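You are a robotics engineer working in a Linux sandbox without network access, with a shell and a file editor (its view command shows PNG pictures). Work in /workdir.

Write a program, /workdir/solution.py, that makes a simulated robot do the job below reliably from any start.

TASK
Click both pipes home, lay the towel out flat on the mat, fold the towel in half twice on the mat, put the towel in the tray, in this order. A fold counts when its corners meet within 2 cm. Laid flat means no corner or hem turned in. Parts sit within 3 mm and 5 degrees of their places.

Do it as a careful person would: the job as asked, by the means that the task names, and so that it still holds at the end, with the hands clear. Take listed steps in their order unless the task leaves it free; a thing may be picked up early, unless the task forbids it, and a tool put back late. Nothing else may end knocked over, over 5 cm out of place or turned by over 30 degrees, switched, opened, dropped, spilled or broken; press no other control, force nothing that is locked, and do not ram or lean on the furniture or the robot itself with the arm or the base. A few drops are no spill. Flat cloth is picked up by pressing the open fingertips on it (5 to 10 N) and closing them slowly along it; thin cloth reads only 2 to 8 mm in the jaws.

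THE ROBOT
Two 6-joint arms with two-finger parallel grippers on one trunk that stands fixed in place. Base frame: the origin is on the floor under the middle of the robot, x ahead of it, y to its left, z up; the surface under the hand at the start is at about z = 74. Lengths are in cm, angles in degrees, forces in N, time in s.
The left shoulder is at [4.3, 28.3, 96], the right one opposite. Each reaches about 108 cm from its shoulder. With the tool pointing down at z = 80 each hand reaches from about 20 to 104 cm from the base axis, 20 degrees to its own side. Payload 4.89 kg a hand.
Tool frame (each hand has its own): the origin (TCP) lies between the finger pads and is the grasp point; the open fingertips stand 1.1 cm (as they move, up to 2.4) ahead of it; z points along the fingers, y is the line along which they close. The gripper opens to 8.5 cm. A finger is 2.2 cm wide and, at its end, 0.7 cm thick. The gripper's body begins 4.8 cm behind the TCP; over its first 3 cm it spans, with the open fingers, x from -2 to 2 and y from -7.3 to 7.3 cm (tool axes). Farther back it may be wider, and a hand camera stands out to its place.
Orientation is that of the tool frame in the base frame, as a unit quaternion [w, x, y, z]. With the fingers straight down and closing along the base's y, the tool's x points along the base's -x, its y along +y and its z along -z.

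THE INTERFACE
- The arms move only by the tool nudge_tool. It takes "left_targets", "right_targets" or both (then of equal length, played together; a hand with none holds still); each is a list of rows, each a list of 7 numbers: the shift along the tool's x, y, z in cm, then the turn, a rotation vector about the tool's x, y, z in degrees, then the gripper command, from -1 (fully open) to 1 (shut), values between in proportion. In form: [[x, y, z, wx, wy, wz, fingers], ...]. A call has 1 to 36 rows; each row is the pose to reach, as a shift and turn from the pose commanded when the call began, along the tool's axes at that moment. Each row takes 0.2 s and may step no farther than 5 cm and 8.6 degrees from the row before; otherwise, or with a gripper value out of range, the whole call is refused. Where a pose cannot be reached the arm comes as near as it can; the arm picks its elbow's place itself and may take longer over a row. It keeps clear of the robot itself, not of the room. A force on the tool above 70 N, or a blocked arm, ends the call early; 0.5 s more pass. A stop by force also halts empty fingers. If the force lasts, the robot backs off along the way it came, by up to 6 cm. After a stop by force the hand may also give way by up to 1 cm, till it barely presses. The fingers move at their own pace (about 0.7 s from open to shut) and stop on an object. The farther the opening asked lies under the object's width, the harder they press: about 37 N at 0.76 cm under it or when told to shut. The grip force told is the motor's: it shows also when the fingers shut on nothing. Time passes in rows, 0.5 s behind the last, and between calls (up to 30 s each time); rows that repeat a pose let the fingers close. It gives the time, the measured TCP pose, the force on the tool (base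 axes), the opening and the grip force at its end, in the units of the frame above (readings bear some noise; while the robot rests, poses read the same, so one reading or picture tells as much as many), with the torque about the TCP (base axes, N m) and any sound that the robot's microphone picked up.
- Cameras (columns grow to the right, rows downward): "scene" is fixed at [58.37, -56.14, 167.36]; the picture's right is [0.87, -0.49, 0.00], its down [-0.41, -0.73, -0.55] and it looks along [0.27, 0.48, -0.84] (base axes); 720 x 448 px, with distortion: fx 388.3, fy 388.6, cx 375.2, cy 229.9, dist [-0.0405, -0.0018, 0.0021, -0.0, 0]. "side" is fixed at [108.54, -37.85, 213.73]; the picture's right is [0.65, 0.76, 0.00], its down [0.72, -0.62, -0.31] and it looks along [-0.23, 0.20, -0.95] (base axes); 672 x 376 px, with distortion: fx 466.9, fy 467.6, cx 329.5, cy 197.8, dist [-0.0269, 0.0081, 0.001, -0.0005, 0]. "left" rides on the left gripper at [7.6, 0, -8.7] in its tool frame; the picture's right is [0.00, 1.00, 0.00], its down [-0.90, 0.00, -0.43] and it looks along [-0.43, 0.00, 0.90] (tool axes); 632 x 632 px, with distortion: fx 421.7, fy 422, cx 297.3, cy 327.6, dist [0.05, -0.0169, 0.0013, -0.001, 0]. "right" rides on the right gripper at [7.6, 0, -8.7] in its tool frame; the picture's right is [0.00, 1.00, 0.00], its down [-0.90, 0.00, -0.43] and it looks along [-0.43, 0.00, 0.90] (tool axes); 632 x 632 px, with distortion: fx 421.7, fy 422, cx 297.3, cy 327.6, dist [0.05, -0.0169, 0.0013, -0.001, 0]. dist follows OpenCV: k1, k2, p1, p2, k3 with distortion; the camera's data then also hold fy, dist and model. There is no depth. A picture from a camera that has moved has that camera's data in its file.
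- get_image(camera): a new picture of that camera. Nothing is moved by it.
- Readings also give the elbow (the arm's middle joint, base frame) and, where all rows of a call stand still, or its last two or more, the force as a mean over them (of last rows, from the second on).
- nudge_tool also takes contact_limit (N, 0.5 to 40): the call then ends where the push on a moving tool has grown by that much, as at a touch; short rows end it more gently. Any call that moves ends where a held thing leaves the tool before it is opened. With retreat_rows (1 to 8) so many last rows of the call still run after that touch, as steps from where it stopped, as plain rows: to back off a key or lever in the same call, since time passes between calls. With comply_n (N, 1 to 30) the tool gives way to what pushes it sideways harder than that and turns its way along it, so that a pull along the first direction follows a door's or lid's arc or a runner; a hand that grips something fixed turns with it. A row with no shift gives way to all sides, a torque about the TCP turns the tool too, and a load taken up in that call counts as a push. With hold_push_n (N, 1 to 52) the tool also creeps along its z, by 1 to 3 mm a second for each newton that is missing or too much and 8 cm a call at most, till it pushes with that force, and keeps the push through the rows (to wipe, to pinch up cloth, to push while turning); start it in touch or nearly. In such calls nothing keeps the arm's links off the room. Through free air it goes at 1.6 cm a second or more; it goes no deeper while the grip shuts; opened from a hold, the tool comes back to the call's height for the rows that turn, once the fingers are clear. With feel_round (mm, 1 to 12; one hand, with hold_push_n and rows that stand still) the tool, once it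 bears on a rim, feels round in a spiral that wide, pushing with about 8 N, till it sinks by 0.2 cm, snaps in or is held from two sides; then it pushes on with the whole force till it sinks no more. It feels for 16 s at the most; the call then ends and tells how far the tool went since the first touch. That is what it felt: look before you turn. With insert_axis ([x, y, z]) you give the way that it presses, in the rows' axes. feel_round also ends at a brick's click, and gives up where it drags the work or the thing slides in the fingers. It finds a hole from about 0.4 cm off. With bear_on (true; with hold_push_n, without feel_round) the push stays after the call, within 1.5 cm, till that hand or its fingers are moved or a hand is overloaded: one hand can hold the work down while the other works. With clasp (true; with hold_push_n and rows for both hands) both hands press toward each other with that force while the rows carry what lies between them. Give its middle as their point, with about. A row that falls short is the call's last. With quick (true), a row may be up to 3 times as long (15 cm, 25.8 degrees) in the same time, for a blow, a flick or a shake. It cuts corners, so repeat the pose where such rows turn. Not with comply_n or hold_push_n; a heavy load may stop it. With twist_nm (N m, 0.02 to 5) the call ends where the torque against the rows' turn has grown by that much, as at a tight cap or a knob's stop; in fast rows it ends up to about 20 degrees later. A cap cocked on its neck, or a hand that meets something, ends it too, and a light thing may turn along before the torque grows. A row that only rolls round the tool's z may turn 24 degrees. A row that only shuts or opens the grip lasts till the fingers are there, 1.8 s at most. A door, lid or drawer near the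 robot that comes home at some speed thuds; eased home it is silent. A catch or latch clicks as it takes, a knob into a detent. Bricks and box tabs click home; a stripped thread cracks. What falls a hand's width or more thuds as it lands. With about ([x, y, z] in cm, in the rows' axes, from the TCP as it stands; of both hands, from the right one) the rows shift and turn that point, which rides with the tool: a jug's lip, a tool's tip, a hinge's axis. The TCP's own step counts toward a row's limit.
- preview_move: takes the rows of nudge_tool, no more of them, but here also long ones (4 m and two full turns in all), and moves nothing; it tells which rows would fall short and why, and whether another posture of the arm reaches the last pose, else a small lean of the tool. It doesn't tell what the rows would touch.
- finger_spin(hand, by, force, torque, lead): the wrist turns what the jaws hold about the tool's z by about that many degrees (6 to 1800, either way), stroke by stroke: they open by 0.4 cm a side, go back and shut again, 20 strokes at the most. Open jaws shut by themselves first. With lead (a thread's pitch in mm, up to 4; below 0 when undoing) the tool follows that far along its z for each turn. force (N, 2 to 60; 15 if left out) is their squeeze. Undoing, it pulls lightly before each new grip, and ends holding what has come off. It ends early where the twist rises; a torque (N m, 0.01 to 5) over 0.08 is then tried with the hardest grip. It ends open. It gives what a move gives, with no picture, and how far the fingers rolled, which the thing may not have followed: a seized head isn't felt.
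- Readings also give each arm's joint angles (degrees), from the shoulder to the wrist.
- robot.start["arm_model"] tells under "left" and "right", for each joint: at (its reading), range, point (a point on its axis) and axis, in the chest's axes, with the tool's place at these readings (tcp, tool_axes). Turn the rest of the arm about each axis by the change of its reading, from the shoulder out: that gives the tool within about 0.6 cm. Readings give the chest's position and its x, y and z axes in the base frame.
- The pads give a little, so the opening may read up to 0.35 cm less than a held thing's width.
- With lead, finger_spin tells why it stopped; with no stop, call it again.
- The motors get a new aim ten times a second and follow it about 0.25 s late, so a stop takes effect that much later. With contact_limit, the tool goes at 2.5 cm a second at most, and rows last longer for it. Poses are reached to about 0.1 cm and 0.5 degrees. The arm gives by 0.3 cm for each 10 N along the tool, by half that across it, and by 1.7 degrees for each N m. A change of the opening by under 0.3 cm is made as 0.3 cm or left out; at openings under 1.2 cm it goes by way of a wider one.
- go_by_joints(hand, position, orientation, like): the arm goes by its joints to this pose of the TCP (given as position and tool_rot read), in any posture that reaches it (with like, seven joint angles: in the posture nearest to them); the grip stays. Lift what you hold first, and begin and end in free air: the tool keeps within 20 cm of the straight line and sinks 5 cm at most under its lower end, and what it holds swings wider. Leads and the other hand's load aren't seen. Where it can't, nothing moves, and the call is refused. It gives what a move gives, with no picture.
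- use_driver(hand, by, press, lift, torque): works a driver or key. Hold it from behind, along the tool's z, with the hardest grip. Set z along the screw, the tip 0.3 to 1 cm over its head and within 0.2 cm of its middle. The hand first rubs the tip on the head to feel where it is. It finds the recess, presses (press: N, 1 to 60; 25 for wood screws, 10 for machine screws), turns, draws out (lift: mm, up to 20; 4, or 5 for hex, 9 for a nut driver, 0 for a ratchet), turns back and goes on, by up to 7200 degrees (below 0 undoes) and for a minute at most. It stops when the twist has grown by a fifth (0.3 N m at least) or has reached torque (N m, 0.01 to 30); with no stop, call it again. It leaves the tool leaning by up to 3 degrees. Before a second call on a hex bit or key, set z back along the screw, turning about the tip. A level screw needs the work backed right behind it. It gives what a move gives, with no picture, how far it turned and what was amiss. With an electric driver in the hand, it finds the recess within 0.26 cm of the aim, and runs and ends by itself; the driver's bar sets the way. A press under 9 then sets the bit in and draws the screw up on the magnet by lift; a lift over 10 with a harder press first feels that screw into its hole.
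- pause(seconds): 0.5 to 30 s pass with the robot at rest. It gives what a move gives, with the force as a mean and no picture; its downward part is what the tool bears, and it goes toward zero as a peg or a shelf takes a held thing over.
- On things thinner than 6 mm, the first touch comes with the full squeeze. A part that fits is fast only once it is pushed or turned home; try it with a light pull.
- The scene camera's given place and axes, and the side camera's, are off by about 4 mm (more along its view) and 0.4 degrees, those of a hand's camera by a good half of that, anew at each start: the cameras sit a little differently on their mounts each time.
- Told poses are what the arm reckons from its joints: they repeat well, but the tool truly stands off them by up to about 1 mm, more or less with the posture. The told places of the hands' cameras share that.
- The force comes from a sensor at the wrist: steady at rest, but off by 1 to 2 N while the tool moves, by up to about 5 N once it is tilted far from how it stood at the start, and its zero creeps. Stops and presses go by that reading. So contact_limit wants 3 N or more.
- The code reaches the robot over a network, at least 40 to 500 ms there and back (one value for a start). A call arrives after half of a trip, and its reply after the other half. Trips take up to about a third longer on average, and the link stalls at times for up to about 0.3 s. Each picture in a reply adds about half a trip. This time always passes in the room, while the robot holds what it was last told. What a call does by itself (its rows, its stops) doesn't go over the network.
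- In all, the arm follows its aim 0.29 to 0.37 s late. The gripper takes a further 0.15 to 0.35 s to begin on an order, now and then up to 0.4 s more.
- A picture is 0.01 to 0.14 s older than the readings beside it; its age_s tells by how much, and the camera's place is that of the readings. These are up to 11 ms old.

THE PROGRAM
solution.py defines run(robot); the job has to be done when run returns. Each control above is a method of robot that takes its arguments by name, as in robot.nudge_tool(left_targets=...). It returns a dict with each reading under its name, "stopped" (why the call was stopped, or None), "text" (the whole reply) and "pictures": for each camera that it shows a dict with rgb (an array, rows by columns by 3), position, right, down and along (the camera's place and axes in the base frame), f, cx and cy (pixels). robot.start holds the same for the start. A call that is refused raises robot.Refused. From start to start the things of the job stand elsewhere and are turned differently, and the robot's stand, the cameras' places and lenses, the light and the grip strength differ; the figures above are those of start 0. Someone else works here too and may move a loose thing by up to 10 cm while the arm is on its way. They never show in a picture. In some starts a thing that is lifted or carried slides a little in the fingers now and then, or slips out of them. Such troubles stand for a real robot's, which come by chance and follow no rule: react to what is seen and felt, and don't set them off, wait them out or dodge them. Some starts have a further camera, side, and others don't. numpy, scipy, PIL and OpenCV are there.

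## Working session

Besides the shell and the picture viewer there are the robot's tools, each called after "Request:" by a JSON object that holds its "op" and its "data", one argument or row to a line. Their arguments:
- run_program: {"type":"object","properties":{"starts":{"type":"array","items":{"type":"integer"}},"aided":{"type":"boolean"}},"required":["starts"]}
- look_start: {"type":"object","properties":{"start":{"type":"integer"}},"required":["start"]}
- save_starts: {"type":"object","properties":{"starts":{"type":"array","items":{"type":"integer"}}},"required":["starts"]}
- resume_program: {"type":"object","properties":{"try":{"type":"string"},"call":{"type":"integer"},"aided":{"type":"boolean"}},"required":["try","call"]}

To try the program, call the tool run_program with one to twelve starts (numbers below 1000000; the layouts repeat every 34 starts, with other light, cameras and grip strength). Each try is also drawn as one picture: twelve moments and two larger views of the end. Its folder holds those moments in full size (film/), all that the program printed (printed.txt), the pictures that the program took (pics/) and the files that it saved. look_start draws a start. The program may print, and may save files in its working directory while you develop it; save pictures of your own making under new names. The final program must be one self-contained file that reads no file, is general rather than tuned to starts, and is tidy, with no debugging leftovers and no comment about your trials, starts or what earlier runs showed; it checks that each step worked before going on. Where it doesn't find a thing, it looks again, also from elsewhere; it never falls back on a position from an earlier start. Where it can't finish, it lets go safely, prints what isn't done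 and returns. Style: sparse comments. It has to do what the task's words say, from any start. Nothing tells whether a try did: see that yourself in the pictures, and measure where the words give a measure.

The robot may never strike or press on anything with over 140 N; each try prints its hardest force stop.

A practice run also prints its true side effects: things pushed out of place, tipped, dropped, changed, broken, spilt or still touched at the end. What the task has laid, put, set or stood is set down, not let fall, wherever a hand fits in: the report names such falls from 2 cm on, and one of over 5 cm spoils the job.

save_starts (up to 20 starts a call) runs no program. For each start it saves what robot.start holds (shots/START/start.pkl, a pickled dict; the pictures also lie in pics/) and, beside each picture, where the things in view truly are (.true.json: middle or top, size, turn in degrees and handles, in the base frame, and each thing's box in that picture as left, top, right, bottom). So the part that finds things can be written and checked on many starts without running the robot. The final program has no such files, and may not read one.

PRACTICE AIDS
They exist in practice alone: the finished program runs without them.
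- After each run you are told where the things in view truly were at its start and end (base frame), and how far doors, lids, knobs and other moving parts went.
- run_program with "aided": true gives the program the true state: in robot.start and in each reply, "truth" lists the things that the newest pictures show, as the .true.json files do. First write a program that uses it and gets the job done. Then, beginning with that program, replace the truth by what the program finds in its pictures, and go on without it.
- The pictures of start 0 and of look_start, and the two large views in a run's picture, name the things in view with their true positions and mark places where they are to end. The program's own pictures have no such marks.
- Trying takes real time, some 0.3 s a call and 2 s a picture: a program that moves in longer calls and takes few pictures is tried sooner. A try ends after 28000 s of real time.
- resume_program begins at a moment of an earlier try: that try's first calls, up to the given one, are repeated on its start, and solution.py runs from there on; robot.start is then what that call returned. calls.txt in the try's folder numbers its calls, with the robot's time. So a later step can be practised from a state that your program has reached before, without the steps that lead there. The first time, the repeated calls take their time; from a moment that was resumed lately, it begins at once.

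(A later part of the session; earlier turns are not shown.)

```bash
cd /workdir; wc -l src/*.py dev/*.py; cat src/a_motion.py src/b_vision.py
```

```text
   212 src/a_motion.py
   250 src/b_vision.py
   150 src/c_pipes.py
   166 src/d_shape.py
   539 src/e_towel.py
    21 src/f_main.py
    11 dev/at.py
    22 dev/cr.py
     4 dev/crop.py
    13 dev/cycpics.py
     8 dev/dog.py
    15 dev/e1.py
    18 dev/e10.py
    19 dev/e11.py
    21 dev/e12.py
    21 dev/e13.py
    17 dev/e14.py
    26 dev/e15.py
    27 dev/e16.py
    29 dev/e17.py
    35 dev/e18.py
    19 dev/e19.py
    24 dev/e2.py
    75 dev/e20.py
    20 dev/e21.py
    59 dev/e22.py
    13 dev/e3.py
    23 dev/e4.py
    16 dev/e5.py
    17 dev/e6.py
    12 dev/e7.py
    21 dev/e8.py
    14 dev/e9.py
    27 dev/geo.py
    39 dev/hook.py
   104 dev/lib0.py
   198 dev/lib1.py
   187 dev/lib2.py
    29 dev/mock.py
    17 dev/mont.py
     1 dev/none.py
    19 dev/off.py
     8 dev/pk.py
    15 dev/r_full.py
     5 dev/r_pipes.py
    12 dev/r_towel.py
    25 dev/s.py
    23 dev/s2.py
    15 dev/summ.py
     8 dev/t1.py
     4 dev/which.py
    16 dev/x1.py
    58 dev/x2.py
    10 dev/x3.py
    14 dev/x4.py
     9 dev/x5.py
    49 dev/x_c2.py
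   132 dev/x_common.py
  2961 total
"""Click two pipes into a tray, lay out a towel, fold it twice and put it in the tray. Lengths in cm."""
from itertools import combinations

import cv2
import numpy as np
from scipy.ndimage import gaussian_filter1d, maximum_filter1d, minimum_filter1d
from scipy.optimize import least_squares
from scipy.spatial.transform import Rotation

HANDS = ('left', 'right')
SIDE = {'left': 1, 'right': -1}
OTHER = {'left': 'right', 'right': 'left'}
UP = np.array([0., 0., 1.])
TIP = 2.4
WIDE = 8.5

TABLE = 74.0
MAT = TABLE + .3
TRAY_FLOOR, TRAY_RIM = TABLE + .4, TABLE + 2.8
PIPE_RADIUS, PIPE_BORE, PIPE_LENGTH, PIPE_TOP = 1.1, .85, 4., TABLE + 4.6
SOCKET_RADIUS, SOCKET_TOP, SOCKET_SPACING = 1.4, TABLE + 2.1, 10.
SOCKETS_TO_BASIN = 13.9
TOWEL, MAT_SIZE = 29., 39.


class GiveUp(Exception):
    pass


# ---------------------------------------------------------------- geometry

def length(v):
    return float(np.linalg.norm(v))


def unit(v):
    return np.asarray(v, float) / max(length(v), 1e-9)


def heading(degrees):
    return np.array([np.cos(np.radians(degrees)), np.sin(np.radians(degrees))])


def angle_of(v):
    return float(np.degrees(np.arctan2(v[1], v[0])))


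def wrap(degrees, period=360):
    return (degrees + period / 2) % period - period / 2


def left_of(v):
    return np.array([-v[1], v[0]])


def at_height(xy, z):
    return np.array([xy[0], xy[1], z], float)


def nearest(places, to, within):
    best = min(places, key=lambda p: length(p - to), default=None)
    return best if best is not None and length(best - to) < within else None


class Pose:
    """Where the shut fingertips would be, how the tool is turned, and the opening."""

    def __init__(self, tip, turn, gap):
        self.tip, self.turn, self.gap = np.array(tip, float), turn, float(gap)

    @staticmethod
    def down(tip, yaw=0., pitch=0., gap=WIDE):
        return Pose(tip, Rotation.from_euler('yz', [180 - pitch, yaw], degrees=True), gap)

    @staticmethod
    def read(reply, hand):
        w, x, y, z = reply[hand + '_tool_rot']
        turn = Rotation.from_quat([x, y, z, w])
        return Pose(reply[hand + '_position'] + turn.apply([0, 0, TIP]), turn, reply[hand + '_width'])

    def but(self, shift=(0, 0, 0), lean=(0, 0), tip=None, gap=None):
        """The same pose shifted, or with the fingers pointing `lean` degrees along a level direction."""
        tilt = Rotation.from_rotvec([lean[1], -lean[0], 0], degrees=True)
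        tip = self.tip if tip is None else np.array(tip, float)
        return Pose(tip + shift, tilt * self.turn, self.gap if gap is None else gap)

    def raised(self, by):
        return self.but(shift=(0, 0, by))

    def towards(self, other, share):
        turn = Rotation.from_rotvec((other.turn * self.turn.inv()).as_rotvec() * share) * self.turn
        return Pose(self.tip + (other.tip - self.tip) * share, turn, self.gap + (other.gap - self.gap) * share)

    @property
    def along(self):
        return self.turn.apply([0, 0, 1])

    @property
    def tcp(self):
        return self.tip - TIP * self.along


def each(poses, **changes):
    return {hand: pose.but(**changes) for hand, pose in poses.items()}


def arm_base(hand):
    return np.array([6., 42. * SIDE[hand], 96.])


def spare_reach(hand, pose):
    """How much farther the arm could stretch at this pose."""
    wrist = pose.tcp - 24.2 * pose.along - arm_base(hand)
    offset = 13.4 * SIDE[hand]
    swing = np.degrees(np.arcsin(np.clip(offset / length(wrist[:2]), -1, 1)))
    across = np.cross(UP, at_height(heading(angle_of(wrist) + swing), 0))
    return 81.7 - length(wrist + offset * across - 10 * unit(np.cross(pose.along, across)))


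def in_reach(hand, pose):
    """The pose, with the fingers pointing outward as far as the reach calls for."""
    outward = unit(pose.tip[:2] - arm_base(hand)[:2])
    options = [pose.but(lean=extra * outward) for extra in range(0, 50, 2)]
    return next((p for p in options if spare_reach(hand, p) >= 1.5), options[-1])


# ---------------------------------------------------------------- arms

class Arms:
    """Moves the hands through poses given in the base frame."""

    def __init__(self, robot):
        self.robot, self.reply = robot, robot.start
        self.pose = {hand: self.actual(hand) for hand in HANDS}
        self.clicks = 0

    def actual(self, hand):
        return Pose.read(self.reply, hand)

    def width(self, hand):
        return self.reply[hand + '_width']

    def force(self, hand):
        return np.array(self.reply.get(hand + '_mean force', self.reply[hand + '_wrist_force']))

    def adopt(self, hand):
        self.pose[hand] = self.actual(hand).but(gap=self.pose[hand].gap)

    def play(self, rows, **options):
        """Sends one pose a row; tells whether the last one was reached without a stop."""
        for first in range(0, len(next(iter(rows.values()))), 36):
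            part = {hand: poses[first:first + 36] for hand, poses in rows.items()}
            targets = {}
            for hand, poses in part.items():
                origin, back = self.pose[hand].tcp, self.pose[hand].turn.inv()
                targets[hand + '_targets'] = [
                    [*back.apply(p.tcp - origin).tolist(), *(back * p.turn).as_rotvec(degrees=True).tolist(),
                     float(np.clip(1 - 2 * p.gap / WIDE, -1, 1))] for p in poses]
            self.reply = self.robot.nudge_tool(**targets, **options)
            self.clicks += any(word in str(self.reply.get('heard')) for word in ('snap', 'click'))
            arrived = not self.reply['stopped']
            for hand, poses in part.items():
                self.pose[hand] = poses[-1]
                miss = length(self.actual(hand).tip - poses[-1].tip)
                twist = np.degrees((self.actual(hand).turn * poses[-1].turn.inv()).magnitude())
                if 'hold_push_n' not in options and (miss > 1.5 or twist > 6):
                    arrived = False
                if not arrived or miss > .25 or 'hold_push_n' in options:
                    self.adopt(hand)
            if not arrived:
                return False
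        return True

    def move(self, *goals, step=4.5, rows=1, rest=1, **options):
        """Goes straight through the goals, each a pose for one or both hands."""
        last = {hand: self.pose[hand] for hand in goals[0]}
        path = {hand: [] for hand in last}
        for goal in goals:
            count = rows
            for hand, pose in goal.items():
                turn = np.degrees((pose.turn * last[hand].turn.inv()).magnitude())
                count = max(count, length(pose.tip - last[hand].tip) / step, turn / 7.5)
            count = int(np.ceil(count - 1e-6))
            for hand, pose in goal.items():
                path[hand] += [last[hand].towards(pose, (i + 1) / count) for i in range(count)]
            last = goal
        return self.play({hand: poses + poses[-1:] * rest for hand, poses in path.items()}, **options)

    def go(self, hand, *way, **options):
        return self.move(*[{hand: pose} for pose in way], **options)

    def settle(self, hand, *way, **options):
        """Goes there and takes out what is left of the error."""
        self.go(hand, *way, **options)
        if length(self.actual(hand).tip - way[-1].tip) > .08:
            self.adopt(hand)
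            self.go(hand, way[-1])

    def downward(self, hands):
        return np.mean([self.pose[hand].turn.inv().apply(-UP) for hand in hands], 0).tolist()

    def push(self, hands, newtons, rows=3, **options):
        here = {hand: self.pose[hand] for hand in hands}
        self.move(here, rows=rows, rest=0, hold_push_n=newtons, insert_axis=self.downward(hands), **options)

    def lift_clear(self, height):
        low = [hand for hand in HANDS if self.pose[hand].tip[2] < height - 1]
        if low:
            self.move({h: in_reach(h, self.pose[h].raised(height - self.pose[h].tip[2])) for h in low}, rest=0)


PARK = {hand: Pose.down((64, 38 * SIDE[hand], 98)) for hand in HANDS}


# ---------------------------------------------------------------- pictures

# Colours as log(R/G), log(B/G), less the same for the mat.
TINTS = {'mat': (0, 0), 'white': (.38, .16), 'blue': (.2, .42), 'table': (.62, -.08), 'orange': (1.1, -.75)}


def tint_of(rgb):
    smooth = cv2.GaussianBlur(rgb.astype(np.float32), (0, 0), .9) + 1
    return np.log(smooth[..., ::2] / smooth[..., 1:2]), smooth[..., 1]


def mat_colour(rgb):
    """The tint and brightness of the greenest large area, or None."""
    tint, light = tint_of(rgb[:rgb.shape[0] * 6 // 10])
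    pale = tint[..., 0] + .5 * tint[..., 1]
    lit = light > 35
    if lit.mean() < .3:
        return None
    green = lit & (np.abs(pale - np.percentile(pale[lit], 6)) < .1)
    if green.mean() < .08 or np.median(pale[green]) > -.2:
        return None
    return np.median(tint[green], 0), float(np.median(light[green]))


def outlines(mask, least):
    found = cv2.findContours(mask.astype(np.uint8), cv2.RETR_EXTERNAL, cv2.CHAIN_APPROX_NONE)[0]
    return [c[:, 0].astype(float) for c in found if cv2.contourArea(c) >= least]


def opened(mask, size):
    kernel = cv2.getStructuringElement(cv2.MORPH_ELLIPSE, (size, size))
    return cv2.morphologyEx(mask.astype(np.uint8), cv2.MORPH_OPEN, kernel) > 0


def cylinder(start, end, radius):
    axis = unit(end - start)
    first = unit(np.cross(axis, (.6, .8, .1)))
    ring = radius * np.array([np.cos(a) * first + np.sin(a) * np.cross(axis, first) for a in np.arange(0, 6.28, .2)])
    return np.vstack([start + ring, end + ring])


def basin_of(sockets):
    """The middle and heading of the tray's basin, from the places of its two sockets."""
    for first, second in combinations(sockets, 2):
        if abs(length(first - second) - SOCKET_SPACING) < 1:
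            ahead = left_of(unit(first - second))
            ahead *= np.sign(ahead[0])
            return (first + second) / 2 - SOCKETS_TO_BASIN * ahead, angle_of(ahead)


class View:
    """A hand camera's picture with its colours sorted, and the way between pixels and places."""

    def __init__(self, picture, hand_pose, colour, mount):
        self.hand = hand_pose
        self.lens = np.array([[picture['f'], 0, picture['cx']], [0, picture.get('fy', picture['f']), picture['cy']], [0, 0, 1.]])
        self.bend = np.array(picture.get('dist', [0] * 5), float)
        self.told = np.array(picture['position'], float), np.array([picture[k] for k in ('right', 'down', 'along')], float).T
        self.position, self.axes = self.mounted(mount)
        tint, light = tint_of(picture['rgb'])
        self.tint, self.light = tint - colour[0], light / colour[1]
        self.burnt = picture['rgb'].min(-1) > 240
        clipped = np.where(picture['rgb'][..., 0] > 248, 0, -np.inf)
        closest = np.argmin([np.maximum(self.tint[..., 0] - red, clipped) ** 2 + (self.tint[..., 1] - blue) ** 2
                             for red, blue in TINTS.values()], 0)
        self.shows = {name: (closest == i) & (self.light > .12) for i, name in enumerate(TINTS)}
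        self.hidden = self.fingers()

    def mounted(self, mount):
        position, axes = self.told
        return position + axes @ mount[:3], axes @ Rotation.from_rotvec(mount[3:], degrees=True).as_matrix()

    def fingers(self):
        inner = self.hand.gap / 2 - .15
        reach = 1.2 + 1.3 * np.sqrt(max(1 - (self.hand.gap / WIDE) ** 2, 0))
        mask = np.zeros(self.light.shape, np.uint8)
        for side in (1, -1):
            shape = [(x, side * y, z) for x in (-1.2, 1.2) for y, z in ((inner, reach), (inner + 1.1, reach), (inner, -4))]
            shape += [(x, side * (inner + 3.6), -3) for x in (-2, 2)]
            mask |= self.silhouette(self.hand.tcp + self.hand.turn.apply(shape))
        mask[-8:] = 1
        return mask > 0

    def pixels(self, points):
        local = (np.reshape(points, (-1, 3)) - self.position) @ self.axes
        local[:, 2] = np.maximum(local[:, 2], .5 * np.hypot(local[:, 0], local[:, 1]))
        return cv2.projectPoints(local, np.zeros(3), np.zeros(3), self.lens, self.bend)[0].reshape(-1, 2)

    def rays(self, pixels):
        flat = cv2.undistortPoints(np.array(pixels, float).reshape(-1, 1, 2), self.lens, self.bend).reshape(-1, 2)
        return np.column_stack([flat, np.ones(len(flat))])

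    def places(self, pixels, z, mount=None):
        position, axes = (self.position, self.axes) if mount is None else self.mounted(mount)
        rays = self.rays(pixels) @ axes.T
        return position[:2] + rays[:, :2] * ((z - position[2]) / np.minimum(rays[:, 2:], -.05))

    def silhouette(self, points):
        hull = cv2.convexHull(np.round(self.pixels(points) * 16).astype(np.int32))
        return cv2.fillConvexPoly(np.zeros(self.light.shape, np.uint8), hull, 1, shift=4) > 0

    def sample(self, image, points):
        """The image's values at these places; nan where they are out of sight."""
        column, row = np.round(self.pixels(points)).astype(int).T
        inside = (column >= 0) & (column < image.shape[1]) & (row >= 0) & (row < image.shape[0])
        column, row = column * inside, row * inside
        return np.where(inside & ~self.hidden[row, column], image[row, column], np.nan)

    def cut_off(self, outline):
        """Which points of an outline lie at the picture's border or at the fingers."""
        blind = np.pad(self.hidden[1:-1, 1:-1], 1, constant_values=True).astype(np.uint8)
        column, row = outline.astype(int).T
        return cv2.dilate(blind, np.ones((7, 7), np.uint8))[row, column] > 0

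    def from_above(self, image, middle, half, z, cell):
        """The image as it lies on a level square; rows run along x and columns along y."""
        steps = np.arange(-half, half + cell / 2, cell)
        x, y = np.meshgrid(middle[0] + steps, middle[1] + steps, indexing='ij')
        where = self.pixels(np.stack([x, y, np.full_like(x, z)], -1)).reshape(*x.shape, 2).astype(np.float32)
        return cv2.remap(image.astype(np.float32), where, None, cv2.INTER_LINEAR)

    def black(self):
        small = cv2.resize(self.light, None, fx=.25, fy=.25, interpolation=cv2.INTER_AREA)
        ground = cv2.morphologyEx(small, cv2.MORPH_CLOSE, cv2.getStructuringElement(cv2.MORPH_ELLIPSE, (41, 41)))
        return (self.light < .4 * cv2.resize(ground, self.light.shape[::-1])) & ~self.shows['orange']

    def sockets(self):
        """The middles of the empty sockets: black upright rings on the white tray."""
        found = []
        for outline in outlines(opened(self.black() & ~self.hidden, 3), 120):
            if self.cut_off(outline).mean() > .1:
                continue
            rim = self.places(outline, SOCKET_TOP)
            away = unit(rim.mean(0) - self.position[:2])
            middle = rim.mean(0) + away * (np.max((rim - rim.mean(0)) @ away) - SOCKET_RADIUS)
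            for _ in range(3):
                far = rim[(rim - middle) @ away > -.2]
                if len(far) >= 12:
                    middle = least_squares(lambda c: np.linalg.norm(far - c[:2], axis=1) - c[2], [*middle, SOCKET_RADIUS],
                                           loss='soft_l1', f_scale=.05).x[:2]
            model = self.silhouette(cylinder(at_height(middle, TRAY_FLOOR), at_height(middle, SOCKET_TOP), SOCKET_RADIUS))
            blob = cv2.fillConvexPoly(np.zeros(model.shape, np.uint8), cv2.convexHull(outline.astype(np.int32)), 1) > 0
            if ((model & blob).sum() > .75 * (model | blob).sum() and self.shows['orange'][model].mean() < .05
                    and self.share(self.shows['white'], middle, 2.3, TRAY_FLOOR + .4) > .4):
                found.append(middle)
        return found

    def rim(self, near, z):
        """The best match near a place for a pipe's two concentric edges, and how much of them shows."""
        cell, half, search = .04, 3.2, 45
        shades = np.dstack([np.log(self.light), self.tint])
        patch = cv2.GaussianBlur(self.from_above(shades, near, half, z, cell), (0, 0), 1.2)
        slope_x, slope_y = np.gradient(patch, axis=(0, 1))
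        score, centre = 0, len(patch) // 2
        directions = [heading(a) for a in range(0, 360, 8)]
        for x, y in directions:
            edge = np.linalg.norm(slope_x * x + slope_y * y, axis=-1) - np.linalg.norm(slope_x * y - slope_y * x, axis=-1)
            edge = np.tanh(np.maximum(edge, 0) / .05)
            for radius in (PIPE_BORE, PIPE_RADIUS):
                i, j = centre + round(radius * x / cell), centre + round(radius * y / cell)
                score = score + edge[i - search:i + search + 1, j - search:j + search + 1]
        score = cv2.GaussianBlur(score, (0, 0), 1) / (2 * len(directions))
        best = np.array(np.unravel_index(score.argmax(), score.shape))
        return near + (best - search) * cell, float(score.max())

    def orange_blobs(self):
        """Outlines at several strengths of colour, since shadows on the table look orange too."""
        orange = self.shows['orange'] & ~self.hidden
        return [outline for least in (0, 1.05, 1.25) for outline in outlines(opened(orange & (self.tint[..., 0] > least), 5), 80)]

    def pipes(self):
        """The middles of the upright pipes."""
        found, tried = [], []
        for outline in self.orange_blobs():
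            seed = self.places(outline.mean(0), PIPE_TOP - .3)[0]
            if nearest(tried + found, seed, .7) is not None:
                continue
            tried.append(seed)
            middle, match = self.rim(seed, PIPE_TOP)
            body = self.silhouette(cylinder(at_height(middle, PIPE_TOP - 2), at_height(middle, PIPE_TOP), PIPE_RADIUS))
            if (match > .72 and body.any() and self.shows['orange'][body].mean() > .15 and self.hidden[body].mean() < .2
                    and nearest(found, middle, 1.5) is None):
                found.append(middle)
        return found

    def in_socket(self, pipe):
        return self.share(self.shows['white'], pipe, 2.3, TRAY_FLOOR + .4) > .4

    def basin(self):
        return basin_of([pipe for pipe in self.pipes() if self.in_socket(pipe)])

    def cross(self, near, z):
        """The middle and heading of the blue cross on a quarter of the towel, and how much of it shows."""
        cell, half, arm = .1, 14., 62
        blueness = self.from_above(np.where(self.hidden, np.nan, self.tint[..., 1]), near, half, z, cell)
        blueness = np.nan_to_num(blueness, nan=np.nanmedian(blueness))
        lines = np.float32(cv2.morphologyEx(blueness, cv2.MORPH_TOPHAT, np.ones((13, 13), np.uint8)) > .07)
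        rough = cv2.dilate(lines, np.ones((5, 5), np.uint8))
        best = (0, near, 0, 0)
        for angle in range(-44, 46, 2):
            model = np.zeros((2 * arm + 1, 2 * arm + 1), np.float32)
            for way in (heading(angle), heading(angle + 90)):
                cv2.line(model, *[tuple(np.round(arm + end * way[::-1]).astype(int).tolist()) for end in (-arm, arm)], 1)
            shown, exact = (cv2.matchTemplate(image, model / model.sum(), cv2.TM_CCORR) for image in (rough, lines))
            score = shown + .3 * cv2.GaussianBlur(exact, (0, 0), 2)
            spot = np.unravel_index(score.argmax(), score.shape)
            if score[spot] > best[0]:
                best = (score[spot], near - half + (np.array(spot) + arm) * cell, angle, float(shown[spot]))
        return best[1:]

    def share(self, mask, middle, radius, z):
        """How much of a level circle shows in the mask."""
        ring = [at_height(middle + radius * heading(a), z) for a in range(0, 360, 10)]
        return float(np.mean(np.nan_to_num(self.sample(mask, ring))))


class Eyes:
    def __init__(self, robot, arms):
        self.robot, self.arms = robot, arms
        self.colour = {}
        self.mount = {hand: np.zeros(6) for hand in HANDS}

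    def look(self, hand):
        """A view from this hand; None as long as its camera hasn't seen the mat, which sets the colours."""
        picture = self.robot.get_image(camera=hand)['pictures'][hand]
        self.colour[hand] = self.colour.get(hand) or mat_colour(picture['rgb'])
        return self.colour[hand] and View(picture, self.arms.actual(hand), self.colour[hand], self.mount[hand])

    def dazzled(self, hand):
        return bool(self.colour.get(hand)) and self.colour[hand][1] > 180

    def calibrate(self, hand, views):
        """Finds how the camera sits on its mount, from the pipes and sockets in several views."""
        tracks = []
        for view in views:
            for z, found in ((SOCKET_TOP, view.sockets()), (PIPE_TOP, view.pipes())):
                for middle in found:
                    track = next((t for t in tracks if t['z'] == z and length(t['at'] - middle) < 1.2), None)
                    if track is None:
                        tracks.append(track := {'z': z, 'at': middle, 'seen': []})
                    track['seen'].append((view, view.pixels(at_height(middle, z))))
        tracks = [t for t in tracks if len(t['seen']) > 1]

        def misfit(mount):
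            places = [np.array([view.places(pixel, t['z'], mount)[0] for view, pixel in t['seen']]) for t in tracks]
            return np.concatenate([mount / .25] + [(p - p.mean(0)).ravel() / .04 for p in places])

        self.mount[hand] = least_squares(misfit, np.zeros(6), loss='soft_l1', f_scale=2).x
```

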